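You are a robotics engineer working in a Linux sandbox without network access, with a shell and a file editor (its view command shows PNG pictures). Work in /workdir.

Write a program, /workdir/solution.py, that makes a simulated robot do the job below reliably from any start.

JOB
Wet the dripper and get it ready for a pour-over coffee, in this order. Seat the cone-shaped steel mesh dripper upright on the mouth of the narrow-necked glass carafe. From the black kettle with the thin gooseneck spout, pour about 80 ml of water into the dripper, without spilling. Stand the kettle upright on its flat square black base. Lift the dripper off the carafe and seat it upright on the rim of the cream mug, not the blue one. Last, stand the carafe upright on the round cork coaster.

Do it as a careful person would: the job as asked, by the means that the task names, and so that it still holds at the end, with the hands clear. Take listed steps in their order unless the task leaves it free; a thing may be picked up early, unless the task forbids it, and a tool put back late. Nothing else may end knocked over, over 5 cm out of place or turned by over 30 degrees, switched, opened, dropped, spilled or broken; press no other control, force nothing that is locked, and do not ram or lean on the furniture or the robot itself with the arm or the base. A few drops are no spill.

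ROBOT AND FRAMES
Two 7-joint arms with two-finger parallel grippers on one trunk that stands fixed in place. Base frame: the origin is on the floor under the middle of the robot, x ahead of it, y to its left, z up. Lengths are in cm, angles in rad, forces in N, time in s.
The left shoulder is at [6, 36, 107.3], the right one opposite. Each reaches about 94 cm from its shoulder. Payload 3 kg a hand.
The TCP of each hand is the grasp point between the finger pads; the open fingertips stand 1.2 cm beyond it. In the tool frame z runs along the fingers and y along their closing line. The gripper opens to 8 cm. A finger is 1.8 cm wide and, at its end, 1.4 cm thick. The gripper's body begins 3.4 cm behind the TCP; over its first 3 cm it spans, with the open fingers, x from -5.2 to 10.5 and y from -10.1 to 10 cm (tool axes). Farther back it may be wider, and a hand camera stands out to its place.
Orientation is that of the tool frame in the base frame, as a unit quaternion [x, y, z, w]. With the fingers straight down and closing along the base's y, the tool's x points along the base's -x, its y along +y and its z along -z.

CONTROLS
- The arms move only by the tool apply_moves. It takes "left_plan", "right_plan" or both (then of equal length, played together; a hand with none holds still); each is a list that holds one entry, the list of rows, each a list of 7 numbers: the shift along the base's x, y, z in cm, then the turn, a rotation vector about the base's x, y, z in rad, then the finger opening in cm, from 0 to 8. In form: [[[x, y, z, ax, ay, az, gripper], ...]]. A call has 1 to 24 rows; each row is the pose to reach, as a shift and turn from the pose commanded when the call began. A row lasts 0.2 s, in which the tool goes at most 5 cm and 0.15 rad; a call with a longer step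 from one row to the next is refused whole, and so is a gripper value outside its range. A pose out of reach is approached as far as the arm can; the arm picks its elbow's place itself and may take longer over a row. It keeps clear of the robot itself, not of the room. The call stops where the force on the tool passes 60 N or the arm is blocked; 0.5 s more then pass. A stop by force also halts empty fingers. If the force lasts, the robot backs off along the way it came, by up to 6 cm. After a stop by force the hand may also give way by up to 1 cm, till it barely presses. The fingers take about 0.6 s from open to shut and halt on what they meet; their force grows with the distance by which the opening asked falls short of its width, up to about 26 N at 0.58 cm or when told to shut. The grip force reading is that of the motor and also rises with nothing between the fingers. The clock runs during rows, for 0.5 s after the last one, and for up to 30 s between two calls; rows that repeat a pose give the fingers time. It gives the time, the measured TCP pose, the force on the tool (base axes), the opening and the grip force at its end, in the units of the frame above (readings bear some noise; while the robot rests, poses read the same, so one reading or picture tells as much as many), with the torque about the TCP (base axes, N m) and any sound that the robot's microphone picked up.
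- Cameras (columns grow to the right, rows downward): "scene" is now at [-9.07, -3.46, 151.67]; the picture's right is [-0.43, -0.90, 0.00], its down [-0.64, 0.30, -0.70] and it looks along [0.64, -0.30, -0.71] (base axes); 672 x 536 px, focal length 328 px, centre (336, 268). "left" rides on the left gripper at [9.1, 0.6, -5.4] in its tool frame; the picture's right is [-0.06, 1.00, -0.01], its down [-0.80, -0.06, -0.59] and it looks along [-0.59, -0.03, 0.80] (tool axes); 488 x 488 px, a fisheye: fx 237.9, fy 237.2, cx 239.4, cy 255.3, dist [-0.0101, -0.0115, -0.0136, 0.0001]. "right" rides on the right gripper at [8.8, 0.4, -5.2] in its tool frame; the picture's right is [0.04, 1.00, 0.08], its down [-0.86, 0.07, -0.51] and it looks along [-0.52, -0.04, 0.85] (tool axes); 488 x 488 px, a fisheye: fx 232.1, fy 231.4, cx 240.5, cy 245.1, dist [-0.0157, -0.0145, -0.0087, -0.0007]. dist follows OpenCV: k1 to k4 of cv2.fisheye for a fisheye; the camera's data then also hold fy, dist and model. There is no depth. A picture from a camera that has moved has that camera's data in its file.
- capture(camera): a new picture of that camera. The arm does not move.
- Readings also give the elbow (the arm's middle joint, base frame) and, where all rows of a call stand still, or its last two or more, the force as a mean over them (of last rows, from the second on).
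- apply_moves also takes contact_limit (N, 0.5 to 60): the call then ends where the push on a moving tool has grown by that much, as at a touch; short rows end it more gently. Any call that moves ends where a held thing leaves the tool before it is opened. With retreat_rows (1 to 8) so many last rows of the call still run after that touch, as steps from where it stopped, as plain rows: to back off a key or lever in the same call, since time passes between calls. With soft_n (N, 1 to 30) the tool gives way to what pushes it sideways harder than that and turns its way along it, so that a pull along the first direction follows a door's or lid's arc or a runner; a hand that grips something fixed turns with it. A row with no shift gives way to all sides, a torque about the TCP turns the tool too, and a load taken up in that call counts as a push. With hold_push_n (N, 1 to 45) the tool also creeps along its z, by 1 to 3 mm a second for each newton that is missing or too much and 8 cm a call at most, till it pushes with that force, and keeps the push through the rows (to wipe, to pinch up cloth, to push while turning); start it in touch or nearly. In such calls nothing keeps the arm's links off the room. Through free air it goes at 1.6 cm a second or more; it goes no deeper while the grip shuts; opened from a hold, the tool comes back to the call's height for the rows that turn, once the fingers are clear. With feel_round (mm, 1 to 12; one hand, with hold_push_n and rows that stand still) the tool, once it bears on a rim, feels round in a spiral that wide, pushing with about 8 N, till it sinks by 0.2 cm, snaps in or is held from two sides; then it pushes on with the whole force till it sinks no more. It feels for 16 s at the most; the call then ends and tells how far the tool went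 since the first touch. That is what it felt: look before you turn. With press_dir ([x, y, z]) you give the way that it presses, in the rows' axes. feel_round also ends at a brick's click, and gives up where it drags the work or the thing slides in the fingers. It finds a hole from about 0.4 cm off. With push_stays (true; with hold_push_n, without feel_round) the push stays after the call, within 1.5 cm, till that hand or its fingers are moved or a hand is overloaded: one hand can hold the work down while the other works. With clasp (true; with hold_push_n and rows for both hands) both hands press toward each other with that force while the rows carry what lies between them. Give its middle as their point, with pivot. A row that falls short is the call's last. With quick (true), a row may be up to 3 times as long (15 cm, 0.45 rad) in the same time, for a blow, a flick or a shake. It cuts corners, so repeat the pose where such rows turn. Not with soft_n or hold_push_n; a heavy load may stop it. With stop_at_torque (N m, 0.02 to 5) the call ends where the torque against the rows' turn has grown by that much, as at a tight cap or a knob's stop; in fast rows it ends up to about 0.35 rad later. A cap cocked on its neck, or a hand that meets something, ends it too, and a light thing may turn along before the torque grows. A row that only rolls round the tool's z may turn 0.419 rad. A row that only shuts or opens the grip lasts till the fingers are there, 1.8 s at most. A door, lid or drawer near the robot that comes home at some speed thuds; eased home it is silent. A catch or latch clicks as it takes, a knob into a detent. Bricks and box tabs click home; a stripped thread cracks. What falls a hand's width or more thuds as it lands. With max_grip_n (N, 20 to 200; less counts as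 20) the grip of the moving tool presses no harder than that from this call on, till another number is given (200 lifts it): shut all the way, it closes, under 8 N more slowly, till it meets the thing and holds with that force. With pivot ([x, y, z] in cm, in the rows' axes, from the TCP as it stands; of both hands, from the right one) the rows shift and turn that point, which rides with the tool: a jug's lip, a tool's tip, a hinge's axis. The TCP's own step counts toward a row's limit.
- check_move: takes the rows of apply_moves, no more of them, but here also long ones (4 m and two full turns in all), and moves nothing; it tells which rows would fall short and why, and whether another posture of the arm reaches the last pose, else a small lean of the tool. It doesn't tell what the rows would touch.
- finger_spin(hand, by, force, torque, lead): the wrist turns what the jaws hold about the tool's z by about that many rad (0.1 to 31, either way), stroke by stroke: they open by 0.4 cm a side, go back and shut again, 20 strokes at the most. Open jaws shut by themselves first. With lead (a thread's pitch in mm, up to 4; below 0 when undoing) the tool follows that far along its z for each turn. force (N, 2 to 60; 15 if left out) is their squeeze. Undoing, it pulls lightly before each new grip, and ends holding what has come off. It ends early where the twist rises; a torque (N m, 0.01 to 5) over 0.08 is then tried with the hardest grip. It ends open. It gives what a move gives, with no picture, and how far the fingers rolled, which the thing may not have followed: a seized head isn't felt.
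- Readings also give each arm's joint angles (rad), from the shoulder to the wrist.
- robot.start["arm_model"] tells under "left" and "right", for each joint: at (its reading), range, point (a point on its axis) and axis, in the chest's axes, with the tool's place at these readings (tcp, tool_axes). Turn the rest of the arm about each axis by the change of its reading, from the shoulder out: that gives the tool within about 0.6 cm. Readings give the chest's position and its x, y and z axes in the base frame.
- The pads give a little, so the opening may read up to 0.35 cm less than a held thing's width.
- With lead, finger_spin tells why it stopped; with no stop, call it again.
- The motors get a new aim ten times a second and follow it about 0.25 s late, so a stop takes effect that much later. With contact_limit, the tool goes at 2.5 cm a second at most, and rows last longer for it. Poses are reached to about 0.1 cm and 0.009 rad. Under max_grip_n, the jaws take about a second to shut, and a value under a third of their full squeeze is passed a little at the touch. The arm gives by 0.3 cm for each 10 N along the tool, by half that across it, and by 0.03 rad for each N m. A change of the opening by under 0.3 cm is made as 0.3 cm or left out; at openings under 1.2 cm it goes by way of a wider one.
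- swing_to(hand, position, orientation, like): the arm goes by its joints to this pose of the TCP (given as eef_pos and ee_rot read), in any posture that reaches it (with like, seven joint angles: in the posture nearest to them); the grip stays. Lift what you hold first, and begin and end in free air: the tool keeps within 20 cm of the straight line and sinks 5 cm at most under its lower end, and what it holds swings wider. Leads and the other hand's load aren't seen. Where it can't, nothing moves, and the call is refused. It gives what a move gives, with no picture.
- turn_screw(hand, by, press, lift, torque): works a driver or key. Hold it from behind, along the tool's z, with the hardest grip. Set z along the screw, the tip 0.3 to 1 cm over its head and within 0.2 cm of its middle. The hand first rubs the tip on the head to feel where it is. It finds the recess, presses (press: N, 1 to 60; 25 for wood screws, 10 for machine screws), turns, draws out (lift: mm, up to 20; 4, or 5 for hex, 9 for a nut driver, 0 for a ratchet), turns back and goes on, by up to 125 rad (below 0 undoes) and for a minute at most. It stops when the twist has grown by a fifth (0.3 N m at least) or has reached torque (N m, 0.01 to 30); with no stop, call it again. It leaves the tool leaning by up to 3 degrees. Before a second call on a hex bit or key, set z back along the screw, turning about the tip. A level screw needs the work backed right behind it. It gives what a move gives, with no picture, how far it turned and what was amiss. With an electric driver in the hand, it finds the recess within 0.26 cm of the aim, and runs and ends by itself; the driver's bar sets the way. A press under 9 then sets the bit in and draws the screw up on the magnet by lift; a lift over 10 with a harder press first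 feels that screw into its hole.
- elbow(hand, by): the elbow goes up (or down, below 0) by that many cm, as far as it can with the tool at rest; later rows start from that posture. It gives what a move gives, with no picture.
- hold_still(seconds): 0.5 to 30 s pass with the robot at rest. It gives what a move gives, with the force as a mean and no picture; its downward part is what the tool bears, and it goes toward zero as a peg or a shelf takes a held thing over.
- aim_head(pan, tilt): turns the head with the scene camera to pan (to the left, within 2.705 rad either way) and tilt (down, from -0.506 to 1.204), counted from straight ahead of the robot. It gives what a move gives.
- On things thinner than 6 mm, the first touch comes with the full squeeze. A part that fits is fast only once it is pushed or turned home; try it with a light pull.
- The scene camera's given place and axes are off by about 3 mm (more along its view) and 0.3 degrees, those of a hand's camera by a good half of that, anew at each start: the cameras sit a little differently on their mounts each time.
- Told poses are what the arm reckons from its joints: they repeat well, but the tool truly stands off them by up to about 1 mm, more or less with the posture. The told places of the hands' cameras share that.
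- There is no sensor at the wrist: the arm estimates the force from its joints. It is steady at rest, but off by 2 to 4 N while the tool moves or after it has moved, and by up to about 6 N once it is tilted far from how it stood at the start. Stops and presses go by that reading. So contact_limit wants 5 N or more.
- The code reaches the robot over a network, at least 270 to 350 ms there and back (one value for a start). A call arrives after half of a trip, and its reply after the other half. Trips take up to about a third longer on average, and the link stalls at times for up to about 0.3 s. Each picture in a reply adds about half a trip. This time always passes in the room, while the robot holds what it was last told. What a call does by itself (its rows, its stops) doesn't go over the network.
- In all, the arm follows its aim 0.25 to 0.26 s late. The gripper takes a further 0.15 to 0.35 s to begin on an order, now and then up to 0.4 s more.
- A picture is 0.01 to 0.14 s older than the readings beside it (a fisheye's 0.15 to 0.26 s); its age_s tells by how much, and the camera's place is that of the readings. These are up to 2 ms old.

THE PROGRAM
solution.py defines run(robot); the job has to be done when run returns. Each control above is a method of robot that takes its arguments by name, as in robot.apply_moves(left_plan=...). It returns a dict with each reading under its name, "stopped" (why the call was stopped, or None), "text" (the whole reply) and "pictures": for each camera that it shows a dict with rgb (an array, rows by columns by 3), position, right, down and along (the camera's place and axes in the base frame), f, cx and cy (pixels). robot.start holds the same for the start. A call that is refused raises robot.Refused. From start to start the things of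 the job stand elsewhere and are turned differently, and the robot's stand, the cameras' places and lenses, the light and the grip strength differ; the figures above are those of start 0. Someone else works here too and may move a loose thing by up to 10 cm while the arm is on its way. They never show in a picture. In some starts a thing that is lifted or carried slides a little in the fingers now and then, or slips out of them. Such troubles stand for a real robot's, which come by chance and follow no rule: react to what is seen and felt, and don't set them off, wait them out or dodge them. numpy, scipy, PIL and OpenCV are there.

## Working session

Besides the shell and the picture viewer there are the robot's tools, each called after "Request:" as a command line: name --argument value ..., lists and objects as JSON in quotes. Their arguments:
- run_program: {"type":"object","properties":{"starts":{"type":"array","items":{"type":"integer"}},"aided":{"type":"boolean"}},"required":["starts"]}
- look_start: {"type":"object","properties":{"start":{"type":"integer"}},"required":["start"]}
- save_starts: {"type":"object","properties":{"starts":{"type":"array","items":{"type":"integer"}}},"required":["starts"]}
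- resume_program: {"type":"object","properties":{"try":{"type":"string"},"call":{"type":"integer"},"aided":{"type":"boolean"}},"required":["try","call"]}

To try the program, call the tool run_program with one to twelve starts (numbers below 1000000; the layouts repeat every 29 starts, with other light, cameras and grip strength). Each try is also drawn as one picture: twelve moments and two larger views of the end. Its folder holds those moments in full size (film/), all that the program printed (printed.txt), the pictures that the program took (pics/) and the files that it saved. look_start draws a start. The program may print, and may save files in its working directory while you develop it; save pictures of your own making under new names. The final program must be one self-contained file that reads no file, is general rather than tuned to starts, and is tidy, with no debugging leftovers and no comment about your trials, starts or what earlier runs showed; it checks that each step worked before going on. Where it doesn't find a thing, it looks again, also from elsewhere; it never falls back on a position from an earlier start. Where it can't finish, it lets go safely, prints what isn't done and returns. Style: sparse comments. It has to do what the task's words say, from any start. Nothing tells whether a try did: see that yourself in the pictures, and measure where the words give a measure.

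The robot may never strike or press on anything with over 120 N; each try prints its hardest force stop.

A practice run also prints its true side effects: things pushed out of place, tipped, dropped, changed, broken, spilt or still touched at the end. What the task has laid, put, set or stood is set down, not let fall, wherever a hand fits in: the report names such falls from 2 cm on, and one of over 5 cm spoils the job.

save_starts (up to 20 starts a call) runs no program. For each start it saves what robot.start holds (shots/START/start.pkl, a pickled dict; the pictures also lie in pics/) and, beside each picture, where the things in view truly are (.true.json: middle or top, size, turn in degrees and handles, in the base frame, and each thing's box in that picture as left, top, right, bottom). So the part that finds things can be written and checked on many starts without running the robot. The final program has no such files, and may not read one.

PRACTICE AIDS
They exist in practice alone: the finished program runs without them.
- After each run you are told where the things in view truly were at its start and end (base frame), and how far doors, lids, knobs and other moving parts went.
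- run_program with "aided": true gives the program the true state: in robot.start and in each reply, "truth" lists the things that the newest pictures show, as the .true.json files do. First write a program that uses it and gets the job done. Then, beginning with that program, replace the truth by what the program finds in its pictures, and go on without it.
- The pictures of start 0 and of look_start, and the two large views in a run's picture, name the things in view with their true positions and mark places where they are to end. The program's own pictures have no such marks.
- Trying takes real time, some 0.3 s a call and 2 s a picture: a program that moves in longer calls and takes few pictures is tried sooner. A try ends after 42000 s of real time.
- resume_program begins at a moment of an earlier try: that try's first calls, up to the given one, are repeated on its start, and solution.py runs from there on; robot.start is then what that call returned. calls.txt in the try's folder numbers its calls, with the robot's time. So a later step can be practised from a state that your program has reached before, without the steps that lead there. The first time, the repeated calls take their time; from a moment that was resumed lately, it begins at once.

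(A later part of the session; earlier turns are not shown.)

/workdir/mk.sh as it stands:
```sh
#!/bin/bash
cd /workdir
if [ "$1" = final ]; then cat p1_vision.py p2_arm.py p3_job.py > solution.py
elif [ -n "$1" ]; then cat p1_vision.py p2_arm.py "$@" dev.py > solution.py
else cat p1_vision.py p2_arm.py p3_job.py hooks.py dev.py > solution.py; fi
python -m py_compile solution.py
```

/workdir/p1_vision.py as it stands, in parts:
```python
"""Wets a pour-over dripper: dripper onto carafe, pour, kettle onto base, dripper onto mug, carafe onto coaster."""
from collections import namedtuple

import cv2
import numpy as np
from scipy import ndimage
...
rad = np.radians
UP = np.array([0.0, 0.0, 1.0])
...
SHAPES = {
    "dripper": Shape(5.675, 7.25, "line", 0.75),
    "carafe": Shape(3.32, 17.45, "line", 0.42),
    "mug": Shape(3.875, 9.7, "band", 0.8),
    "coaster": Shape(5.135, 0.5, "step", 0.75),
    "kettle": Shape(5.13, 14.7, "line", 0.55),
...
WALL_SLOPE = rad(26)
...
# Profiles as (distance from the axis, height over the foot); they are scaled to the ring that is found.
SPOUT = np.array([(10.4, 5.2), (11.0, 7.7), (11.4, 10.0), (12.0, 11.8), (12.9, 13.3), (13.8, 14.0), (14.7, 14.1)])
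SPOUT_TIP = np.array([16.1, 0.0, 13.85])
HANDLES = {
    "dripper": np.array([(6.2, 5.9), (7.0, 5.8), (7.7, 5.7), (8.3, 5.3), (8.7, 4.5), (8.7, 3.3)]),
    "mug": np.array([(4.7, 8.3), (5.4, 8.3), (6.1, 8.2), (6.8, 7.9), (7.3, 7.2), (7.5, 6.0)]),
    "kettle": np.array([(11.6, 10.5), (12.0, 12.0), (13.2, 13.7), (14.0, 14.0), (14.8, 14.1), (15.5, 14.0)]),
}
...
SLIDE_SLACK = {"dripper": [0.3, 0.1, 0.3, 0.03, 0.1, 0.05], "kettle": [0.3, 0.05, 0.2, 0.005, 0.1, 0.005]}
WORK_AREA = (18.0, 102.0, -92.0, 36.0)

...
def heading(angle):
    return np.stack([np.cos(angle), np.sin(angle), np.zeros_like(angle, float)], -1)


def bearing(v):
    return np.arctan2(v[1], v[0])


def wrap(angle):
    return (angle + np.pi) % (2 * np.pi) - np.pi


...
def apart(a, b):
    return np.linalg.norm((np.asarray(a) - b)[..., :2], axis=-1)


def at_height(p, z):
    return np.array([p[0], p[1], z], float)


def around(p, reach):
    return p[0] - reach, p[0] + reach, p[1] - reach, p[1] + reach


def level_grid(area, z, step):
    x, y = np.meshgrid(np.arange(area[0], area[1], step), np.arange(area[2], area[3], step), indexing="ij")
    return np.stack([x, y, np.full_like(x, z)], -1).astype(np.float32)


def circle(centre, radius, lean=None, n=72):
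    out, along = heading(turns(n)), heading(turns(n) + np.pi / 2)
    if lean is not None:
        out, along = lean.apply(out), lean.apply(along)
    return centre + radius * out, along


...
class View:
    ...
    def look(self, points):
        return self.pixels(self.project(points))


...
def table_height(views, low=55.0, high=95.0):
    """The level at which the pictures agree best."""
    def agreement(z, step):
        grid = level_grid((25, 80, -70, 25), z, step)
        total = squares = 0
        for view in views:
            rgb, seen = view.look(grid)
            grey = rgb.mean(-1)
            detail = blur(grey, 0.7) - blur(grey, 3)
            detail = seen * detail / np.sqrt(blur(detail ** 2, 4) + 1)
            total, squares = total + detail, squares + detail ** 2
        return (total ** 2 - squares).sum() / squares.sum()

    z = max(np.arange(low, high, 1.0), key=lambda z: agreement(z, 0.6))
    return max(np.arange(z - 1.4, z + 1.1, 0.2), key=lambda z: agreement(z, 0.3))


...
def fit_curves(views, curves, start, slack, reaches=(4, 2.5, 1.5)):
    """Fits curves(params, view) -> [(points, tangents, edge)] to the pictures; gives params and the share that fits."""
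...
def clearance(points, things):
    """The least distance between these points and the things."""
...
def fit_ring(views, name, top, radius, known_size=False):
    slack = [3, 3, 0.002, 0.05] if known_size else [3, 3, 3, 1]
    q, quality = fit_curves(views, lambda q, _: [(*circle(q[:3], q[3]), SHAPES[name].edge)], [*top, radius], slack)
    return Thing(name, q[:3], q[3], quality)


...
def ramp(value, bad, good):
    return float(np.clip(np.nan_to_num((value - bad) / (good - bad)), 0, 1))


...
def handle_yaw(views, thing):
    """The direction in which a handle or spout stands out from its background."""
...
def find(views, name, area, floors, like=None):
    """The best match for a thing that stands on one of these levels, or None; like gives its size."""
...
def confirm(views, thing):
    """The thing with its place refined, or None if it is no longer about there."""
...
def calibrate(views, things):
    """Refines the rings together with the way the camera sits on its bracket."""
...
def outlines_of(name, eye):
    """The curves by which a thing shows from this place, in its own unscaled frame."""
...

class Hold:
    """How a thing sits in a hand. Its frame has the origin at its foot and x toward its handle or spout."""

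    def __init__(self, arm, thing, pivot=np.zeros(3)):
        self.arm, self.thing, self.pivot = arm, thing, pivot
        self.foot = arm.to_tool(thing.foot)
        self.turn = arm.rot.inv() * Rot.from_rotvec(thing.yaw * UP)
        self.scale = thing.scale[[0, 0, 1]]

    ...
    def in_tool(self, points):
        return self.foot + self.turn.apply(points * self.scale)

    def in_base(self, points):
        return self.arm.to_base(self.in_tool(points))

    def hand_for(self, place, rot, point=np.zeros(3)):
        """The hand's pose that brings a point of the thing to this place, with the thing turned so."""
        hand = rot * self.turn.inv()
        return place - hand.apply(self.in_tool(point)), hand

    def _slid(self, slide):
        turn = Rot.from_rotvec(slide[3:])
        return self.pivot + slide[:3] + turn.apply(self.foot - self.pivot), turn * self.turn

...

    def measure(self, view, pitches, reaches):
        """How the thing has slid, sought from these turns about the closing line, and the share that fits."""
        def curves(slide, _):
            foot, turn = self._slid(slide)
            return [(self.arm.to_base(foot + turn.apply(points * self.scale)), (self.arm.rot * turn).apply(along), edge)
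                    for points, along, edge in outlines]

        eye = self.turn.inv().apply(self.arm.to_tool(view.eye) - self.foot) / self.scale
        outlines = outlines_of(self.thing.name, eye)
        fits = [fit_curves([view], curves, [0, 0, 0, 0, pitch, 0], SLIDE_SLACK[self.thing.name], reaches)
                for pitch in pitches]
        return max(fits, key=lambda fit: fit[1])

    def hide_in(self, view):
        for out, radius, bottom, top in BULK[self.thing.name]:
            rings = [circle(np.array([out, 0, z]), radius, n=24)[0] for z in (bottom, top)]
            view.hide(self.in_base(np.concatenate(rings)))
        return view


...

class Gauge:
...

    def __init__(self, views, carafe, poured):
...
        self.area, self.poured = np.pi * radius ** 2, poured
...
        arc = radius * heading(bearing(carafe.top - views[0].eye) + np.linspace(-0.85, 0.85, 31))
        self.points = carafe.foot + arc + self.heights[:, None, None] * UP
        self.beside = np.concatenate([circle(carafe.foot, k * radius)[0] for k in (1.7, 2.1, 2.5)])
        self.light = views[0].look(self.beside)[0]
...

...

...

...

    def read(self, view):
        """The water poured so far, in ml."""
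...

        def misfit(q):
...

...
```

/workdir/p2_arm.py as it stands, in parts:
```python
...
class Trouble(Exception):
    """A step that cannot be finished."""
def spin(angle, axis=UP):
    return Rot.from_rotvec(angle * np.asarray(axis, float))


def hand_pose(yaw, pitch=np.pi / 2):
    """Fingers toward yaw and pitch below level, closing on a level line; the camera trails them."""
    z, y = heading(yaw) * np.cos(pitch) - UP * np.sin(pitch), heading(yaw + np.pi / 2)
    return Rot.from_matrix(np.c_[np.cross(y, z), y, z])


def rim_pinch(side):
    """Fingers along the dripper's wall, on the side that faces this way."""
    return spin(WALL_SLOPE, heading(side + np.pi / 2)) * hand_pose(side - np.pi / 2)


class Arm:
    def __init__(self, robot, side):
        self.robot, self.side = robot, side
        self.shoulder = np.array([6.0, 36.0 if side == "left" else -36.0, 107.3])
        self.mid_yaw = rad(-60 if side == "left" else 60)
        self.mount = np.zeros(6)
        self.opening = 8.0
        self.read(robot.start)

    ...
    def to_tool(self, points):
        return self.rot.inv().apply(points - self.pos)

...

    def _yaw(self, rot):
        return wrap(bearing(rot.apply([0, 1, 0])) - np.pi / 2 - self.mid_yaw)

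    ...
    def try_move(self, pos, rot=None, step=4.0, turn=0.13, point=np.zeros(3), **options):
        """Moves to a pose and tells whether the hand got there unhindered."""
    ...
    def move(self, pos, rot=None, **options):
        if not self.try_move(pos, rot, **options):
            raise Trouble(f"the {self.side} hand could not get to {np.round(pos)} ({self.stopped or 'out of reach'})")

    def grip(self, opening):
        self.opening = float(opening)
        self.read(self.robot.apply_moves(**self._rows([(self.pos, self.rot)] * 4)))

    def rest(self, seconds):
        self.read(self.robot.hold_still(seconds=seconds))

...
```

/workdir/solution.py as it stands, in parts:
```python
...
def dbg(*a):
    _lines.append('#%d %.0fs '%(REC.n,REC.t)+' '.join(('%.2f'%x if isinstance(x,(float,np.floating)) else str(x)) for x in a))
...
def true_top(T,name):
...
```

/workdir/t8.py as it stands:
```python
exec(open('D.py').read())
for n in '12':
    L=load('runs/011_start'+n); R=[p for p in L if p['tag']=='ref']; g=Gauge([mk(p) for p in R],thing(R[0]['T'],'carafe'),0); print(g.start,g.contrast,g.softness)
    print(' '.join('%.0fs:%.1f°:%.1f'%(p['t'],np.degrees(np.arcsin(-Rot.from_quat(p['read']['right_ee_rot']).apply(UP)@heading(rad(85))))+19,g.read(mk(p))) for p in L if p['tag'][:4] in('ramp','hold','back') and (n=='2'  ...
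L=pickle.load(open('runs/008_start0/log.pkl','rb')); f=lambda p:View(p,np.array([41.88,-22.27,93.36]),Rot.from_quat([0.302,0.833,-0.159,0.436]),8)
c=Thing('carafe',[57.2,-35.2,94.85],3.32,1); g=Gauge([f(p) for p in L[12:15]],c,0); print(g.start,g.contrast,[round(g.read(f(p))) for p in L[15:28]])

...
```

```bash
cd /workdir
python - <<'E'
s=open('/workdir/p1_vision.py').read()
s=s[:s.index('class Gauge:')]+'''class Gauge:
    """Tells the water that has come into the carafe from the rise of the far edge of its surface."""

    def __init__(self, views, carafe, poured):
        radius = WATER_RADIUS * carafe.scale[1]
        self.area, self.poured = np.pi * radius ** 2, poured
        self.heights = np.arange(-0.4, 7.0, 0.04)
        arc = radius * heading(bearing(carafe.top - views[0].eye) + np.linspace(-0.85, 0.85, 31))
        self.points = carafe.foot + arc + self.heights[:, None, None] * UP
        self.beside = np.concatenate([circle(carafe.foot, k * radius)[0] for k in (1.7, 2.1, 2.5)])
        self.light = views[0].look(self.beside)[0]
        self.before = np.mean([self._strip(view) for view in views], 0)

        profile = trim_mean(self.before, 0.2, axis=1)
        blue = profile @ [-1.0, 0.3, 0.7]
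        drop = -ndimage.gaussian_filter1d(blue, 2, order=1)
        edge = self.heights[np.argmax(drop * np.exp(-0.5 * (self.heights - 1.6 - poured / self.area) ** 2))]
        near = np.abs(self.heights - edge) < 0.9
        self.start, self.softness = least_squares(
            lambda q: (q[2] * ndtr((q[0] - self.heights) / q[1]) + q[3] - blue)[near], [edge, 0.2, 20, blue.mean()],
            bounds=([edge - 0.4, 0.08, 0, -300], [edge + 0.4, 0.4, 300, 300])).x[:2]
        tint, dry = np.polyfit(self._below(0)[near], profile[near], 1)
        self.contrast = np.linalg.norm(tint)
        first_dry = np.searchsorted(self.heights[:-1], self.start + 2 * self.softness)
        behind = self.before[np.maximum(np.arange(len(self.heights)), first_dry)]
        self.tint = tint - WATER_OPACITY * (behind - dry)

    def _strip(self, view):
        return view.look(self.points)[0] * np.median((self.light + 5) / (view.look(self.beside)[0] + 5), 0)

    def _below(self, rise):
        return ndtr((self.start + rise - self.heights) / self.softness)

    def read(self, view):
        """The water poured so far, in ml."""
        strength = (self.tint ** 2).sum((1, 2))
        wet = ((self._strip(view) - self.before) * self.tint).sum((1, 2)) / strength
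        weight = np.sqrt(np.minimum(strength / strength[0], 1))

        def misfit(q):
            return np.r_[weight * (q[1] * (self._below(q[0]) - self._below(0)) - wet), 1.5 * (q[1] - 1)]

        rise = min(np.arange(0, 4.5, 0.1), key=lambda h: np.sum(misfit([h, 1]) ** 2))
        return self.poured + self.area * least_squares(misfit, [rise, 1]).x[0]
'''
s=s.replace("WATER_RADIUS = 3.85\n","WATER_RADIUS, WATER_OPACITY = 3.83, 0.4\n")
open('/workdir/p1_vision.py','w').write(s)
s=open('/workdir/t8.py').read().replace('g.depth,g.blur','g.contrast,g.softness').replace('g.depth','g.contrast')
s+='''
a=g._strip(f(L[27])); m=(g.heights>g.start+.6)&(g.heights<g.start+2.4); print([np.polyfit(g.before[m][...,c].ravel(),a[m][...,c].ravel(),1) for c in range(3)])
for WATER_OPACITY in(.3,.5,.6): g=Gauge([f(p) for p in L[12:15]],c,0); print([round(g.read(f(p))) for p in L[18:28]])
'''
open('/workdir/t8.py','w').write(s)
E
python t8.py
cat > p3_job.py <<'E'


# ---------------------------------------------------------------- the job

POUR_ML, POUR_SHORT_ML = 80.0, 6.0
STIRRED_CM, UNDER_WAY_ML = 0.27, 3.0
LOOKOUT_Z = 118.0
LEFT_REST = np.array([32.0, 50.0, 122.0])
# Heights over the table at which the hand, or the foot of what it carries, passes over the clutter.
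HAND_CLEAR = 33.0
CARRY_CLEAR = {"dripper": 29.5, "kettle": 14.5, "carafe": 3.0}
SEAT_TOLERANCE = {"carafe": 0.25, "mug": 0.35, "base": 0.6, "coaster": 1.2}
KETTLE_GRIP_PITCH, KETTLE_CARRY_PITCH = rad(78), rad(66)


def far_reach(points, place):
    """How far these points go past a thing, into room that may be taken by something tall."""
    return max(0.0, (points[..., 0] - place[0]).max() - 4.0)


def crowding(points, things, wanted):
    return max(0.0, wanted - clearance(points, things))


class Job:
    def __init__(self, robot):
        self.hand, self.watcher = Arm(robot, "right"), Arm(robot, "left")
        self.table = None
        self.things = {}
        self.hold = None
        self.poured = 0.0

    def others(self, name):
        return [thing for thing in self.things.values() if thing.name != name]

    def floors(self, name):
        supports = {"dripper": ["carafe", "mug"], "kettle": ["base"], "carafe": ["coaster"]}.get(name, [])
        return [self.table] + [self.things[support].top[2] for support in supports if support in self.things]

    def travel(self, pos, rot, clear=None, **pace):
        """Up, across and down to a pose."""
        hand = self.hand
        clear = self.table + HAND_CLEAR if clear is None else clear
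        if hand.pos[2] < clear - 0.5:
            hand.move(at_height(hand.pos, clear), **pace)
        hand.move(at_height(pos, max(clear, pos[2])), rot, **pace)
        if pos[2] < clear:
            hand.move(pos, rot, **pace)

    def rest_watcher(self):
        if np.linalg.norm(self.watcher.pos - LEFT_REST) > 2:
            self.watcher.try_move(at_height(self.watcher.pos, min(self.watcher.pos[2] + 10, LEFT_REST[2])))
            self.watcher.move(LEFT_REST, hand_pose(0))

    # ------------------------------------------------------------ looking

    def look_from(self, poses):
        views = []
        for pos, rot in poses:
            if self.hand.pos[2] < pos[2] - 2:
                self.hand.try_move(at_height(self.hand.pos, pos[2]))
            self.hand.try_move(self.hand.within_reach(pos, rot), rot)
            views.append(self.hand.look())
        return views

    def sweep(self, x, z, backward=False, yaw=0.0):
        row = np.linspace([x + 4, -62, z], [x - 4, 8, z], 4)
        return self.look_from((pos, hand_pose(yaw)) for pos in (row[::-1] if backward else row))

    def second_sweep(self):
        z = self.table + HAND_CLEAR + 6
        return self.sweep(38, z, yaw=0.5) + self.sweep(54, z, backward=True, yaw=-0.4)

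    def close_views(self, place, yaw=0.0):
        over = at_height(place, max(self.table + HAND_CLEAR, place[2] + 15)) + 2 * heading(yaw)
        return self.look_from((over + side * heading(yaw + np.pi / 2), hand_pose(yaw)) for side in (-6, 6))

    def survey(self):
        self.rest_watcher()
        self.hand.mount, self.things = np.zeros(6), {}
        views = self.sweep(42, LOOKOUT_Z)
        self.table = table_height(views)
        views += self.sweep(60, self.table + HAND_CLEAR + 1, backward=True)
        things = {name: find(views, name, WORK_AREA, [self.table]) for name in SHAPES}
        if not all(things.values()):
            views += self.second_sweep()
            things = {name: thing or find(views, name, WORK_AREA, [self.table]) for name, thing in things.items()}
        for name, thing in things.items():
            if thing is None:
                raise Trouble(f"the {name} is not to be seen")

        middle = at_height(np.mean([things[name].top for name in ("carafe", "mug", "coaster")], 0),
                           self.table + HAND_CLEAR + 2)
        rots = hand_pose(0, rad(62)), rim_pinch(rad(130)), hand_pose(rad(70)), hand_pose(rad(150))
        views += self.look_from((middle - 12 * at_height(rot.apply(UP), 0), rot) for rot in rots)
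        self.hand.mount = calibrate(views, [thing for name, thing in things.items() if name != "base"])
        self.table = things["coaster"].top[2] - SHAPES["coaster"].height
        for thing in things.values():
            thing.height = thing.top[2] - self.table
        self.things = things
        return True

    def sight(self, name, views):
        """Finds a thing in these pictures, at or near where it was, and notes its place."""
        old = self.things[name]
        thing = confirm(views, old) or find(views, name, around(old.top, 16 + old.radius), self.floors(name), old)
        if thing is not None:
            self.things[name] = thing
        return thing

    def locate(self, name):
        """Looks for a thing from above, then from another side, then all over the table."""
        old = self.things[name]
        for yaw in (0.0, rad(90)):
            views = self.close_views(old.top, yaw)
            thing = self.sight(name, views)
            if thing is not None:
                if name in HANDLES:
                    thing.yaw = handle_yaw(views, thing)
                return thing
        thing = find(self.second_sweep(), name, WORK_AREA, self.floors(name), old)
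        if thing is None:
            raise Trouble(f"the {name} is not to be seen standing upright")
        self.things[name] = thing
        return thing

    def still_there(self, name):
        thing = confirm([self.hand.look()], self.things[name])
        if thing is None:
            raise Trouble(f"the {name} is no longer where it was")
        return thing

    def off_seat(self, name, support):
        """How far a thing stands from the middle of its support, in tolerances; infinite if it is not on it."""
        foot, seat = self.locate(name).foot, self.things[support]
        if abs(foot[2] - seat.top[2]) > min(1.0, seat.height / 2):
            return np.inf
        if name == "dripper" and apart(foot, seat.top) > seat.radius:
            seat.top = at_height(foot, seat.top[2])
        return apart(foot, seat.top) / SEAT_TOLERANCE[support]

    def place(self, name, support, carry):
        """Carries a thing onto its support until it is seen to stand there well."""
        miss = np.inf if self.hold else self.off_seat(name, support)
        for _ in range(3):
            if miss > 1:
                carry()
                miss = self.off_seat(name, support)
        return miss < 1.6

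    # ------------------------------------------------------------ holding and letting go

    def release(self, floor):
        """Opens the fingers on a thing that stands, notes where, and draws the hand out."""
        hand, hold, thing = self.hand, self.hold, self.hold.thing
        thing.top = at_height(hold.in_base(np.zeros(3)), floor + thing.height)
        thing.yaw = bearing(hold.rot.apply([1, 0, 0]))
        self.things[thing.name], self.hold = thing, None
        hand.grip({"dripper": 3.0, "kettle": 5.0, "carafe": 8.0}[thing.name])
        hand.move(hand.pos - 6 * hand.ahead, step=1)

    def let_go(self):
        """Puts back what the hand still holds and takes both hands out of the way."""
        hand, hold = self.hand, self.hold
        if hold is not None:
            home = hold.thing.foot
            if hold.thing.name == "kettle" and self.bears_kettle():
                self.stand_kettle(home, hold.thing.yaw)
            elif hold.thing.name == "dripper" and hand.width > 0.08:
                self.carry_dripper(home + 2 * UP, hold.thing.yaw)
                self.lower_dripper(home, hold.thing.yaw)
            elif hold.thing.name == "carafe" and hand.width > 3:
                self.carry_carafe(home, hand.rot)
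                self.lower_carafe(home)
            else:
                self.hold = None
        if hand.opening < 3:
            hand.grip(max(3.0, min(8.0, hand.width + 2.5)))
        if self.table is not None and hand.pos[2] < self.table + HAND_CLEAR:
            hand.try_move(hand.pos - 4 * hand.ahead, step=1)
            hand.try_move(at_height(hand.pos, self.table + HAND_CLEAR + 4), step=2)
        self.rest_watcher()

    # ------------------------------------------------------------ dripper

    def pinch_pose(self, top, side):
        rot = rim_pinch(side)
        return top + 0.952 * self.things["dripper"].radius * heading(side) + 1.15 * rot.apply(UP), rot

    def pinch_sides(self, dripper, seat):
        """The sides on which the hand takes up and sets down the dripper."""
        others = self.others("dripper")
        seated = copy(dripper)
        seated.top = seat.top + dripper.height * UP
        if seat.name == "carafe":
            shun, later = self.pour_heading() + np.pi, others
        else:
            carafe = copy(self.things["carafe"])
            carafe.top = self.things["coaster"].top + carafe.height * UP
            shun, later = bearing(carafe.top + self.things["carafe"].top - 2 * seat.top), others + [carafe]

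        def hand_cost(top, side):
            pos, rot = self.pinch_pose(top, side)
            points = pos + rot.apply(hand_points(3))
            back = pos - 6 * rot.apply(UP)
            strain = max(self.hand.strain(p, rot) for p in (pos, back, at_height(back, self.table + HAND_CLEAR)))
            return 5 * crowding(points, others, 2.5) + 3 * strain + far_reach(points, top) + 0.5 * abs(side - np.pi)

        def handle_cost(yaw):
            points = seated.points(HANDLES["dripper"], yaw)
            return (5 * crowding(points, [thing for thing in later if thing is not seat], 3) + far_reach(points, seat.top)
                    + 8 * max(0, rad(100) - abs(wrap(yaw - shun))))

        sides = rad(np.arange(90, 271, 10))
        take = {side: hand_cost(dripper.top, side) for side in sides if abs(wrap(side - dripper.yaw)) > rad(38)}
        put = {side: hand_cost(seated.top, side) for side in sides}
        return min(product(take, put), key=lambda s: take[s[0]] + put[s[1]] + handle_cost(dripper.yaw + s[1] - s[0]))

    def check_dripper(self):
        """Sees how the dripper sits in the fingers, and gives the picture with the dripper masked out."""
        if self.hand.width < 0.08:
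            raise Trouble("the dripper is not in the fingers")
        view = self.hand.look()
        slide, share = self.hold.measure(view, rad([0, -8, 8, -16, 16, -26, 26]), (14, 9, 5, 3))
        if share > 0.62 and self.hold.shift_of(np.zeros(3), slide) > 0.35:
            self.hold.slide(slide)
        return self.hold.hide_in(view)

    def carry_dripper(self, foot, yaw):
        pos, rot = self.hold.hand_for(foot, spin(yaw))
        near = apart(self.hold.in_base(np.zeros(3)), foot) < 2 and (rot * self.hand.rot.inv()).magnitude() < 0.5
        if near:
            self.hand.move(pos, rot, step=2.5)
        else:
            self.travel(pos, rot, self.table + CARRY_CLEAR["dripper"] + pos[2] - foot[2], step=2.5)

    def lower_dripper(self, foot, yaw):
        self.check_dripper()
        self.hand.move(*self.hold.hand_for(foot + 0.8 * UP, spin(yaw)), step=0.6, turn=0.05)
        self.hand.try_move(*self.hold.hand_for(foot, spin(yaw)), step=0.15, contact_limit=8)
        if np.linalg.norm(self.hold.in_base(np.zeros(3)) - foot) > 0.6:
            raise Trouble("the dripper met something on its way down")
        self.release(foot[2])

    def move_dripper(self, support):
        hand = self.hand
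        take, put = self.pinch_sides(self.things["dripper"], self.things[support])
        pos, rot = self.pinch_pose(self.things["dripper"].top, take)
        hand.opening = 3.0
        self.travel(pos - 5 * rot.apply(UP), rot)
        dripper = self.still_there("dripper")
        hand.approach(*self.pinch_pose(dripper.top, take))
        hand.grip(0)
        if not 0.08 < hand.width < 1.0:
            raise Trouble("the fingers missed the dripper's wall")
        self.hold = Hold(hand, dripper)
        self.hold.slide(DRIPPER_SAG)
        hand.move(hand.pos + 2 * UP, step=0.5)
        self.check_dripper()

        yaw = dripper.yaw + put - take
        for _ in range(3):
            aim = self.things[support].top
            self.carry_dripper(aim + 20 * UP, yaw)
            seat = self.sight(support, [self.check_dripper()])
            if seat is None:
                break
            if apart(seat.top, aim) < 2:
                # The last stretch comes in from the robot's side, clear of what may overhang the far side.
                near = seat.top - [2.5, 0, 0]
                hand.move(*self.hold.hand_for(near + 18 * UP, spin(yaw)), step=2.5)
                hand.move(*self.hold.hand_for(near + 3 * UP, spin(yaw)), step=2.5)
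                hand.move(*self.hold.hand_for(seat.top + 2 * UP, spin(yaw)), step=1.5)
                return self.lower_dripper(seat.top + 0.13 * UP, yaw)
        self.let_go()
        self.locate(support)

    def dripper_on_carafe(self):
        return self.place("dripper", "carafe", lambda: self.move_dripper("carafe"))

    def dripper_on_mug(self):
        return self.place("dripper", "mug", lambda: self.move_dripper("mug"))

    # ------------------------------------------------------------ kettle

    def bears_kettle(self):
        loads = []
        for shift in (0.4, -0.2, 0.4, -0.2):
            self.hand.try_move(self.hand.pos + shift * UP)
            loads.append(-self.hand.force[2])
        return np.mean(loads) > 4

    def take_kettle(self):
        """Shuts the fingers under the handle's top bar, so that the kettle hangs caged against the palm."""
        hand, kettle = self.hand, self.locate("kettle")
        pos, rot = kettle.points((-7.9, 13.45))[0] - 1.7 * UP, hand_pose(kettle.yaw, KETTLE_GRIP_PITCH)
        hand.opening = 5.0
        self.travel(pos - 7 * rot.apply(UP) + 5 * UP, rot)
        self.still_there("kettle")
        hand.move(pos - 5 * rot.apply(UP), rot)
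        hand.approach(pos, rot)
        hand.grip(0)
        if hand.width > 0.8:
            raise Trouble("the fingers did not shut round the kettle's handle")
        pivot = hand.to_tool(hand.pos + UP)
        self.hold = Hold(hand, kettle, pivot)
        self.hold.slide([0, 0, 0, 0, KETTLE_GRIP_PITCH - KETTLE_CARRY_PITCH, 0])
        hand.move(*self.hold.hand_for(kettle.foot + 2 * UP, spin(kettle.yaw)), step=0.4, turn=0.03, point=pivot)
        if not self.bears_kettle():
            raise Trouble("the kettle did not come up with the hand")
        hand.move(*self.hold.hand_for(at_height(kettle.foot, self.table + CARRY_CLEAR["kettle"]), spin(kettle.yaw)), step=1)

    def stand_kettle(self, foot, yaw):
        hand, hold = self.hand, self.hold
        self.level_kettle()
        self.rest_watcher()
        if apart(hold.in_base(np.zeros(3)), foot) > 3:
            high = self.table + CARRY_CLEAR["kettle"]
            hand.move(*hold.hand_for(at_height(hold.thing.foot, high), spin(yaw)), step=2, turn=0.06, point=hold.foot)
            hand.move(*hold.hand_for(at_height(foot, high - 4), spin(yaw)), step=2)
        hand.move(*hold.hand_for(foot + 3 * UP, spin(yaw)), step=1, turn=0.06, point=hold.foot)
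        pos, rot = hold.hand_for(foot, spin(yaw))
        hand.move(pos + UP, rot, step=0.4, contact_limit=25)
        loose = hand_pose(yaw, KETTLE_GRIP_PITCH)
        pos = pos + rot.apply(hold.pivot) - loose.apply(hold.pivot)
        hand.try_move(pos, loose, step=0.3, turn=0.03, point=hold.pivot, contact_limit=25)
        if np.linalg.norm(hand.pos - pos) > 0.8:
            raise Trouble("the kettle met something on its way down")
        self.release(foot[2])

    def kettle_on_base(self):
        def carry():
            if self.hold is None:
                self.take_kettle()
            top = self.things["base"].top
            self.stand_kettle(top, bearing(top - self.hand.shoulder) + rad(15))

        return self.place("kettle", "base", carry)

    # ------------------------------------------------------------ pouring

    def pour_heading(self):
        way = bearing(self.things["carafe"].top - self.things["kettle"].top)
        return way - np.clip(wrap(way - rad(85)), -0.6, 0.6)

    def watch_poses(self):
        """Poses of the left hand that show the water and the spout from the side, the best first."""
        carafe = self.things["carafe"]
        ranked = []
        for side in rad(np.arange(100, 201, 5)):
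            rot = hand_pose(side + np.pi, rad(46))
            eye = carafe.foot + 25 * heading(side) + 24 * UP
            pos = eye - rot.apply([9.1, 0.6, -5.4])
            sight = np.linspace(carafe.foot + 1.5 * UP + 3.8 * heading(side + np.pi + np.linspace(-1, 1, 5)), eye, 30)
            cost = (crowding(sight, [self.things["mug"]], 1.5) + self.watcher.strain(pos, rot)
                    + abs(wrap(side - self.pour_heading() - rad(65))))
            ranked.append((cost, pos, rot))
        return [pose[1:] for pose in sorted(ranked, key=lambda pose: pose[0])]

    def post_watcher(self):
        """Brings the left camera to where it sees the dripper in its place and the water's edge."""
        for pos, rot in self.watch_poses()[:9:4]:
            if apart(self.watcher.pos, pos) > 3:
                self.watcher.try_move(at_height(self.watcher.pos, max(self.watcher.pos[2], pos[2] + 8)))
                self.watcher.try_move(pos + 8 * UP, rot)
            self.watcher.try_move(pos, rot)
            view = self.watcher.look()
            if stands_as_noted(view, self.things["dripper"]) and Gauge([view], self.things["carafe"], self.poured).contrast > 8:
                return
        raise Trouble("the left camera does not see the carafe with the dripper on it")

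    def kettle_tilt(self):
        return -np.arcsin(self.hold.rot.apply([1, 0, 0])[2])

    def aim_spout(self, tilt, back=0.0):
        """Tilts the kettle about its spout's tip, which comes lower over the dripper as the tilt grows."""
        yaw, upright = self.pour_heading(), ramp(tilt, rad(22), 0)
        tip = self.things["dripper"].top + (3.0 + 2.0 * upright) * UP - (1.5 + 1.8 * upright + back) * heading(yaw)
        pose = self.hold.hand_for(tip, spin(yaw) * spin(tilt, [0, 1, 0]), SPOUT_TIP)
        self.hand.move(*pose, step=2, turn=0.05, point=self.hold.in_tool(SPOUT_TIP))

    def watch_kettle(self):
        """Takes a picture with the left camera and follows any slide of the kettle in the hand."""
        view = self.watcher.look()
        slide, share = self.hold.measure(view, [0], (4, 2.5, 2))
        if share < 0.6:
            slide, share = self.hold.measure(view, rad(np.arange(-8, 17, 2)), (4, 2.5, 2))
        if share < 0.4:
            raise Trouble("the kettle is not to be seen in the hand")
        slid = self.hold.shift_of(SPOUT_TIP, slide) > 0.6
        if slid:
            self.hold.slide(slide)
        return view, slid

    def level_kettle(self):
        """Raises the spout out of the dripper and brings the kettle upright."""
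        hand, hold = self.hand, self.hold
        tip, yaw = hold.in_base(SPOUT_TIP), bearing(hold.rot.apply([1, 0, 0]))
        if apart(tip, self.things["dripper"].top) < 8:
            tip = at_height(tip, self.things["dripper"].top[2] + 6)
            for back, tilt in ((1, min(self.kettle_tilt(), rad(15))), (8, 0)):
                pose = hold.hand_for(tip - back * heading(yaw), spin(yaw) * spin(tilt, [0, 1, 0]), SPOUT_TIP)
                hand.move(*pose, step=2, turn=0.06, point=hold.in_tool(SPOUT_TIP))

    def run_water(self, gauge, tilt):
        """Tilts on until a thin stream runs, keeps it up to the mark and stops it. Gives the last tilt."""
        levels = [self.poured]
        mark = POUR_ML + STIRRED_CM * gauge.area - UNDER_WAY_ML
        onset = None
        while levels[-1] < mark:
            stalled = len(levels) > 3 and levels[-1] - levels[-4] < 4
            if onset is None or stalled:
                tilt += rad(1.0 if onset is None else 0.7)
                if tilt > (rad(58) if onset is None else onset + rad(8)):
                    raise Trouble("the water in the carafe does not rise")
                self.aim_spout(tilt)
                levels = []
            view, slid = self.watch_kettle()
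            if slid:
                self.aim_spout(tilt)
            levels.append(gauge.read(view))
            if onset is None and levels[-1] > self.poured + 7:
                onset = tilt
            if onset is not None:
                self.poured = max(self.poured, levels[-1] - STIRRED_CM * gauge.area)
        self.aim_spout(tilt - rad(5.5))
        return tilt

    def settled_water(self, gauge):
        levels = []
        while len(levels) < 3 or np.ptp(levels[-3:]) > 2 and len(levels) < 12:
            self.hand.rest(2)
            levels.append(gauge.read(self.watcher.look()))
        return np.median(levels[-3:])

    def pour(self):
        if self.poured > POUR_ML - POUR_SHORT_ML:
            return True
        if not self.dripper_on_carafe():
            return False
        base = self.things["base"]
        views = self.close_views(base.top - [14, 0, 0])
        self.things["base"] = find(views, "base", around(base.top, 24), [self.table]) or self.locate("base")
        self.take_kettle()
        self.post_watcher()
        self.aim_spout(0, back=5)
        self.watch_kettle()
        tilt = rad(10)
        self.aim_spout(tilt)
        views = [self.watch_kettle()[0] for _ in range(3)]
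        if not stands_as_noted(views[-1], self.things["dripper"]):
            raise Trouble("the dripper is no longer under the spout")
        gauge = Gauge(views, self.things["carafe"], self.poured)
        for _ in range(3):
            tilt = self.run_water(gauge, tilt) - rad(3)
            self.poured = self.settled_water(gauge)
            if self.poured > POUR_ML - POUR_SHORT_ML:
                print(f"Poured about {self.poured:.0f} ml.")
                self.level_kettle()
                return True
        raise Trouble("too little water has come into the carafe")

    # ------------------------------------------------------------ carafe

    def carafe_grip(self, foot):
        """The pose in which the hand holds the neck from above with most room, were the carafe to stand there."""
        pos = foot + (self.things["carafe"].height - 2.1) * UP

        def cost(yaw):
            points = pos + hand_pose(yaw).apply(hand_points(8))
            return (5 * crowding(points, self.others("carafe"), 2) + 0.3 * abs(yaw - rad(45))
                    + far_reach(points, foot) * ramp(np.sin(2 * yaw), 0.5, -0.2))

        return pos, hand_pose(min(rad(np.arange(-60, 171, 10)), key=cost))

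    def carry_carafe(self, foot, rot):
        """Carries the carafe low over the table round the other things, or else over them."""
        hand, hold, others = self.hand, self.hold, self.others("carafe")
        start = hold.in_base(np.zeros(3))
        low = self.table + CARRY_CLEAR["carafe"]
        a, b = at_height(start, low), at_height(foot, low)
        body = np.concatenate([circle(z * UP, r, n=16)[0] for r, z in ((4.1, 0), (4.1, 5), (4.0, 9), (2.8, 13))]) * hold.scale

        def room(*stops):
            return clearance(np.linspace(stops[:-1], stops[1:], 12)[..., None, :] + body, others)

        wanted = min(2.0, room(a, a) - 0.1, room(b, b) - 0.1)
        detours = sorted(level_grid(around((a + b) / 2, 14), low, 2).reshape(-1, 3), key=lambda p: apart(p, a) + apart(p, b))
        via = next((p for p in detours if room(a, p, b) >= wanted), None)
        stops = [a, via, b] if via is not None else [a + 17 * UP, b + 17 * UP, b]
        turned = [hand.rot] + [rot] * (len(stops) - 1)
        for stop, rot in zip(stops, turned):
            hand.move(stop - rot.apply(hold.foot), rot, step=1.5, turn=0.1)

    def lower_carafe(self, foot):
        hand = self.hand
        pos = foot - hand.rot.apply(self.hold.foot)
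        for _ in range(4):
            touched = not hand.try_move(pos - 0.5 * UP, step=0.15, contact_limit=7)
            if not touched or hand.pos[2] < pos[2] + 0.3 or hand.force[2] > 5:
                break
        self.release(foot[2])

    def move_carafe(self):
        hand = self.hand
        if apart(self.things["carafe"].top, self.things["coaster"].top) > 5:
            self.locate("coaster")
        pos, rot = self.carafe_grip(self.things["carafe"].foot)
        hand.opening = 8.0
        self.travel(pos + 7.5 * UP, rot)
        carafe = self.still_there("carafe")
        hand.move(at_height(carafe.top, pos[2] + 4.5), rot)
        hand.approach(at_height(carafe.top, pos[2]), rot)
        hand.grip(0)
        if not 1.3 < hand.width / carafe.radius < 2.1:
            raise Trouble("the fingers missed the carafe's neck")
        self.hold = Hold(hand, carafe)
        hand.move(hand.pos + 1.5 * UP, step=0.5)
        for _ in range(3):
            aim = self.things["coaster"].top
            self.carry_carafe(aim, self.carafe_grip(aim)[1])
            if hand.width < carafe.radius:
                raise Trouble("the carafe is not in the fingers")
            coaster = self.sight("coaster", [self.hold.hide_in(hand.look())])
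            if coaster is None:
                break
            if apart(coaster.top, aim) < 0.6:
                return self.lower_carafe(aim + 0.1 * UP)
        self.let_go()

    def carafe_on_coaster(self):
        return self.place("carafe", "coaster", self.move_carafe)

    def finish(self):
        done = self.kettle_on_base() and self.dripper_on_mug() and self.carafe_on_coaster()
        self.let_go()
        return done


def run(robot):
    job = Job(robot)
    steps = [("find the things", job.survey),
             ("seat the dripper on the carafe", job.dripper_on_carafe),
             ("pour the water", job.pour),
             ("stand the kettle on its base", job.kettle_on_base),
             ("seat the dripper on the cream mug", job.dripper_on_mug),
             ("stand the carafe on the coaster", job.carafe_on_coaster),
             ("see that everything still stands", job.finish)]

    def attempt(name, action):
        try:
            return action()
        except (Trouble, robot.Refused) as trouble:
            print(f"Trying to {name}: {trouble}.")
            return False

    for k, (name, step) in enumerate(steps):
        for _ in range(4):
            if attempt(name, step):
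                break
            attempt("let go", job.let_go)
        else:
            print("Not done: " + "; ".join(name for name, _ in steps[k:]) + ".")
            return
    print("Done.")
E
python - <<'E'
s=open('/workdir/p1_vision.py').read()
s=s.replace("from collections import namedtuple\n","from collections import namedtuple\nfrom copy import copy\nfrom itertools import product\n")
s=s.replace("    return max(np.arange(z - 1.4, z + 1.1, 0.2), key=lambda z: agreement(z, 0.3))","    # Flat things that lie on the table raise the best match a little.\n    return max(np.arange(z - 1.4, z + 1.1, 0.2), key=lambda z: agreement(z, 0.3)) - 0.3")
s=s.replace('''    def measure(self, view''','''    def shift_of(self, point, slide):
        foot, turn = self._slid(slide)
        return np.linalg.norm(foot + turn.apply(point * self.scale) - self.in_tool(point))

    def measure(self, view''')
s=s.replace('''class Hold:''','''def stands_as_noted(view, thing):
    """Whether a picture from the side shows a thing at its noted place."""
    scale = thing.scale[[0, 0, 1]]
    outlines = outlines_of(thing.name, (view.eye - thing.foot) / scale)
    shift, share = fit_curves([view], lambda q, _: [(thing.foot + q + p * scale, *rest) for p, *rest in outlines],
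                              np.zeros(3), 0.2, (6, 4, 2.5))
    return share > 0.55 and np.linalg.norm(shift) < 1.2


class Hold:''')
s=s.replace("WORK_AREA = (","DRIPPER_SAG = [0, -0.03, -0.05, rad(-2.7), 0, 0]\nWORK_AREA = (")
open('/workdir/p1_vision.py','w').write(s)
s=open('/workdir/p2_arm.py').read()
s=s.replace('''class Arm:''','''def hand_points(opening):
    """Points on the outside of the gripper, its camera and its fingers, in the tool frame."""
    body = [(x, y, -3.4) for x in (-3, 2.5) for y in np.linspace(-10, 10, 9)]
    camera = [(x, y, -3.4) for x in (-5.2, 5, 8, 11) for y in (-3, 0, 3)]
    fingers = [(x, side * (opening / 2 + out), z) for x in (-1, 1) for side in (-1, 1) for out, z in ((1.4, 1.2), (2.7, -1.5))]
    return np.array(body + camera + fingers)


class Arm:''')
s=s.replace('''    def _yaw(self''','''    def _stretch(self, pos, rot):
        """The distance from the shoulder to the wrist for a pose."""
        along, across = rot.apply(UP), pos - 21 * rot.apply(UP) - self.shoulder
        return np.hypot(across @ along, np.linalg.norm(np.cross(across, along)) - 8.8)

    def strain(self, pos, rot):
        """By how much a pose is too near or too far for the arm."""
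        stretch = self._stretch(pos, rot)
        return max(0.0, 24 - stretch, stretch - 69)

    def within_reach(self, pos, rot):
        out = heading(bearing(pos - self.shoulder))
        return pos + min(range(-30, 21), key=lambda k: 100 * self.strain(pos + k * out, rot) + abs(k)) * out

    def _yaw(self''')
s=s.replace('''    def grip(self''','''    def approach(self, pos, rot):
        """Goes slowly into a grip. The force reading drifts, so it takes a second touch to give up."""
        if not self.try_move(pos, rot, step=0.5, contact_limit=8):
            self.move(pos, rot, step=0.3, contact_limit=8)

    def grip(self''')
open('/workdir/p2_arm.py','w').write(s)
E
cat > hooks.py <<'E'


# ================= dev hooks
_TN={'dripper':'mesh coffee dripper','kettle':'gooseneck kettle','carafe':'glass carafe'}
def _hook(owner,name,after=None,tag=False):
    f=owner[name] if isinstance(owner,dict) else getattr(owner,name)
    def g(*a,**k):
        old=REC.tag
        if tag: REC.tag=' '.join([name]+[x for x in a if isinstance(x,str)])
        try: r=f(*a,**k)
        except Trouble as e:
            if not hasattr(e,'seen'): e.seen=1; dbg('TROUBLE',name,e)
            raise
        finally: REC.tag=old
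        if after: after(r,*a)
        return r
    owner.__setitem__(name,g) if isinstance(owner,dict) else setattr(owner,name,g)
def _e(t): return 'None' if t is None else '%s q%.2f'%((t.top-true_top(REC.T,t.name)) if REC.T else t.top,t.quality)
def _note(**k): REC.log[-1].update(k)
def _meas(r,h,*a):
    n=h.thing.name; c=copy(h); c.slide(r[0]); t=REC.now.get(_TN[n]); m=np.array([1.4,0,7.35] if n=='kettle' else [1.8,0,3.7]); sh=h.shift_of(SPOUT_TIP*(n=='kettle'),r[0])
    _note(hold=(h.foot,h.turn.as_quat(),h.scale,h.pivot),share=r[1])
    if n=='dripper' or sh>.6 or r[1]<.6: dbg('held',n,r[0][:3],np.degrees(r[0][3:]).round(1),r[1],'shift',sh,*(['err',h.in_base(m)-t['centre'],'fit',c.in_base(m)-t['centre'],t['tilt']] if t else []))
_lv=[]
def _conf(r,v,t):
    if r is None: dbg('UNCONFIRMED',t.name,_e(t),'' if t.name=='base' else _e(fit_ring(v,t.name,t.top,t.radius,True)))
def _water(r,j,*a): dbg('water',np.degrees(r),' '.join('%.0f'%x for x in _lv)); _lv.clear()
_hook(globals(),'confirm',_conf)
_hook(globals(),'stands_as_noted',lambda r,*a: r or dbg('NOT AS NOTED'))
_hook(Arm,'look',lambda r,a:_note(mount=a.mount))
_hook(Job,'survey',lambda r,j:dbg('survey',j.table,*['%s %s %s'%(n[:3],_e(t),t.scale) for n,t in j.things.items()]),True)
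_hook(Job,'locate',lambda r,j,n:dbg('locate',n,_e(r),'yaw %.0f'%np.degrees(r.yaw)),True)
_hook(Job,'still_there',lambda r,j,n:dbg('still',n,_e(r)),True)
_hook(Job,'sight',lambda r,j,n,v:len(v)==1 and dbg('sight',n,_e(r)))
_hook(Job,'off_seat',lambda r,j,n,s:dbg('SEAT',n,s,r*SEAT_TOLERANCE[s],'true',(true_top(REC.T,n)-true_top(REC.T,s))[:2]))
_hook(Job,'pinch_sides',lambda r,j,d,s:dbg('sides',np.degrees([*r,d.yaw,wrap(d.yaw+r[1]-r[0])]).round()))
_hook(Job,'run_water',_water,True)
_hook(Job,'settled_water',lambda r,j,g:(dbg('POURED',r,np.round(_lv),'gauge',g.start,g.softness,g.contrast),_lv.clear()),True)
_hook(Gauge,'read',lambda r,*a:_lv.append(r))
_hook(Hold,'measure',_meas)
for _n in('check_dripper','post_watcher','pour','move_carafe','move_dripper','take_kettle','stand_kettle','let_go'): _hook(Job,_n,None,True)
E
./mk.sh; wc -l solution.py
```

```text
2.031411246100143 28.228033093061924 0.24347684636159894
86s:23.0°:-0.3 87s:24.0°:-0.3 89s:24.8°:-0.3 91s:26.2°:15.4 93s:26.9°:20.3 95s:28.1°:30.1 97s:29.1°:46.0 99s:30.0°:67.8 100s:31.0°:79.6 102s:31.9°:102.2 104s:33.2°:124.2 106s:33.5°:142.0
1.781395889632187 36.64406946748867 0.259159101433993
87s:22.7°:0.5 88s:24.2°:0.2 90s:24.9°:13.2 93s:24.8°:19.6 95s:24.8°:23.3 97s:24.8°:24.5 99s:24.8°:15.3 101s:24.8°:14.9 104s:24.8°:15.0 106s:24.8°:14.9 109s:25.6°:36.7 111s:25.6°:44.1 114s:25.6°:51.4 116s:25.6°:62.0 118s:25.6°:61.5 120s:25.6°:50.9 122s:25.6°:50.1 126s:25.6°:62.8 128s:25.6°:50.6 130s:25.6°:50.2 132s:25.6°:50.2 135s:25.6°:50.2 137s:25.6°:50.4 139s:25.6°:50.3 143s:18.4°:50.3 146s:18.4°:50.5 149s:18.4°:50.3 152s:18.4°:50.4
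1.3830358891590802 33.13683719763664 [0, 0, 0, 0, 0, 2, 41, 45, 72, 81, 98, 118, 135]
[array([ -0.02, 158.31]), array([ 0.46, 86.69]), array([  0.07, 113.84])]
[0, 0, 2, 42, 46, 72, 80, 97, 117, 134]
[0, 0, 2, 39, 45, 71, 82, 99, 119, 136]
[0, 0, 2, 37, 44, 71, 83, 100, 120, 137]
1384 solution.py
```

Request:
run_program --starts '[4,23]' --aided true

```text
start 4: the program ran to its end; ended at 381 s after 254 calls; force stops 0; side effects: none; picture: runs/012_start4/film.png
truly, at the start (base frame, cm): mesh coffee dripper middle [39.5, -3.5, 77.8], turned 27.0 degrees; carafe mouth top [45.3, -42.4, 91.3], turned -97.0 degrees; gooseneck kettle middle [47.6, -70.8, 81.4], turned -149.0 degrees; kettle base top [70.4, -75.1, 76.8], turned -97.0 degrees; cream mug rim top [45.0, -31.2, 83.7], turned -44.0 degrees; glass carafe middle [45.3, -42.4, 82.8], turned -97.0 degrees; coaster top [32.9, -30.6, 74.8], turned -91.0 degrees; press lever middle [62.8, -22.7, 98.9], turned to -0.0 degrees (shut 0.0, open 110.0); press piston middle [67.0, -16.7, 91.4], slid to -0.0 (shut -0.1, open 8.6); brew cylinder middle [66.7, -17.1, 90.0], turned -124.0 degrees; kettle lid middle [46.4, -71.6, 89.7], turned -149.0 degrees; filter basket middle [66.3, -14.5, 85.9], turned 107.0 degrees; lever espresso press middle [64.4, -20.6, 87.9], turned -125.0 degrees; coffee tamper middle [35.6, -60.7, 76.9], turned -97.0 degrees; mug middle [44.3, -32.9, 79.0], turned -114.0 degrees; long spoon middle [35.1, -52.7, 74.9], turned -57.0 degrees
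truly, at the end (base frame, cm): mesh coffee dripper middle [45.3, -29.4, 87.3], turned 80.0 degrees; carafe mouth top [32.9, -30.7, 91.9], turned -107.0 degrees; gooseneck kettle middle [72.0, -75.7, 83.9], turned 163.0 degrees; kettle base top [70.4, -75.1, 76.8], turned -97.0 degrees; cream mug rim top [45.0, -31.2, 83.7], turned -44.0 degrees; glass carafe middle [32.9, -30.7, 83.4], turned -107.0 degrees; coaster top [32.9, -30.6, 74.8], turned -91.0 degrees; press lever middle [62.8, -22.7, 98.9], turned to -0.0 degrees (shut 0.0, open 110.0); mug middle [44.3, -32.9, 79.0], turned -114.0 degrees; coaster middle [32.9, -30.6, 74.5], turned -91.0 degrees; press piston middle [67.0, -16.7, 91.4], slid to -0.0 (shut -0.1, open 8.6); brew cylinder middle [66.7, -17.1, 90.0], turned -124.0 degrees; filter basket middle [66.3, -14.5, 85.9], turned 107.0 degrees; lever espresso press middle [64.4, -20.6, 87.9], turned -125.0 degrees; cut glass bowl middle [66.0, -16.7, 78.2], turned -97.0 degrees; cream pot lid middle [54.2, -52.8, 78.1], turned -126.0 degrees
truly, parts that move: press lever turns from 0 (shut) to 110 (open) degrees: -0 at the start, -0 to -0 on the way, -0 at the end; press piston slides from -1 (shut) to 86 (open) mm: -0 at the start, -0 to -0 on the way, -0 at the end; mill crank turns from 0 (shut) to 360 (open) degrees: -0 at the start, -0 to -0 on the way, -0 at the end; kitchen scale tare button slides from 0 (shut) to 2 (open) mm: -0 at the start, -0 to -0 on the way, -0 at the end; case lid turns from 0 (shut) to 105 (open) degrees: -0 at the start, -0 to -0 on the way, -0 at the end; zip slider slides from 0 (shut) to 232 (open) mm: 0 at the start, 0 to 0 on the way, 0 at the end; kettle switch turns from 0 (shut) to 14 (open) degrees: 0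 at the start, 0 to 0 on the way, 0 at the end; temperature dial turns from 0 (shut) to 240 (open) degrees: 180 at the start, 180 to 180 on the way, 180 at the end
Poured about 84 ml.
Done.

start 23: the program ran to its end; ended at 379 s after 257 calls; force stops 0; side effects: none; picture: runs/012_start23/film.png
truly, at the start (base frame, cm): mesh coffee dripper middle [42.8, 10.2, 80.8], turned -180.0 degrees; carafe mouth top [40.5, -27.8, 94.5], turned 112.0 degrees; gooseneck kettle middle [60.0, -61.4, 84.5], turned -146.0 degrees; kettle base top [82.1, -61.8, 79.7], turned -88.0 degrees; cream mug rim top [50.9, -19.1, 86.8], turned -5.0 degrees; glass carafe middle [40.5, -27.8, 85.9], turned 112.0 degrees; coaster top [37.2, -12.9, 77.8], turned 142.0 degrees; press lever middle [66.4, -10.2, 102.2], turned to -0.0 degrees (shut 0.0, open 110.0); press piston middle [69.6, -3.5, 94.6], slid to -0.0 (shut -0.1, open 8.8); brew cylinder middle [69.4, -3.9, 93.3], turned -115.0 degrees; filter basket middle [68.6, -1.4, 89.0], turned 116.0 degrees; lever espresso press middle [67.6, -7.8, 91.1], turned -116.0 degrees; cut glass bowl middle [68.6, -3.6, 81.2], turned -88.0 degrees; kettle lid middle [58.8, -62.2, 92.9], turned -146.0 degrees; mug middle [63.5, 17.2, 82.0], turned -128.0 degrees; coffee tamper middle [44.9, -52.9, 79.6], turned -88.0 degrees
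truly, at the end (base frame, cm): mesh coffee dripper middle [49.9, -17.8, 90.5], turned 130.0 degrees; carafe mouth top [37.1, -13.0, 95.1], turned 113.0 degrees; gooseneck kettle middle [83.2, -61.9, 87.0], turned 176.0 degrees; cream mug rim top [50.9, -19.1, 86.8], turned -5.0 degrees; glass carafe middle [37.1, -13.0, 86.5], turned 113.0 degrees; coaster top [37.2, -12.9, 77.8], turned 142.0 degrees; press lever middle [66.4, -10.2, 102.2], turned to -0.0 degrees (shut 0.0, open 110.0); press piston middle [69.6, -3.5, 94.6], slid to -0.0 (shut -0.1, open 8.8); mug middle [51.4, -20.9, 82.0], turned -75.0 degrees; coaster middle [37.2, -12.9, 77.5], turned 142.0 degrees; brew cylinder middle [69.4, -3.9, 93.3], turned -115.0 degrees; filter basket middle [68.6, -1.4, 89.0], turned 116.0 degrees; lever espresso press middle [67.6, -7.8, 91.1], turned -116.0 degrees; cut glass bowl middle [68.6, -3.6, 81.2], turned -88.0 degrees
truly, parts that move: press lever turns from 0 (shut) to 110 (open) degrees: -0 at the start, -0 to -0 on the way, -0 at the end; press piston slides from -1 (shut) to 88 (open) mm: -0 at the start, -0 to -0 on the way, -0 at the end; mill crank turns from 0 (shut) to 360 (open) degrees: -0 at the start, -0 to -0 on the way, -0 at the end; zip slider slides from 0 (shut) to 236 (open) mm: 0 at the start, 0 to 0 on the way, 0 at the end; temperature dial turns from 0 (shut) to 240 (open) degrees: 180 at the start, 180 to 180 on the way, 180 at the end; grinder knob turns from 0 (shut) to 60 (open) degrees: 0 at the start, 0 to 0 on the way, 0 at the end; kitchen scale tare button slides from 0 (shut) to 2 (open) mm: -0 at the start, -0 to -0 on the way, -0 at the end; kettle switch turns from 0 (shut) to 14 (open) degrees: 0 at the start, 0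 to 0 on the way, 0 at the end
Poured about 91 ml.
Done.
```

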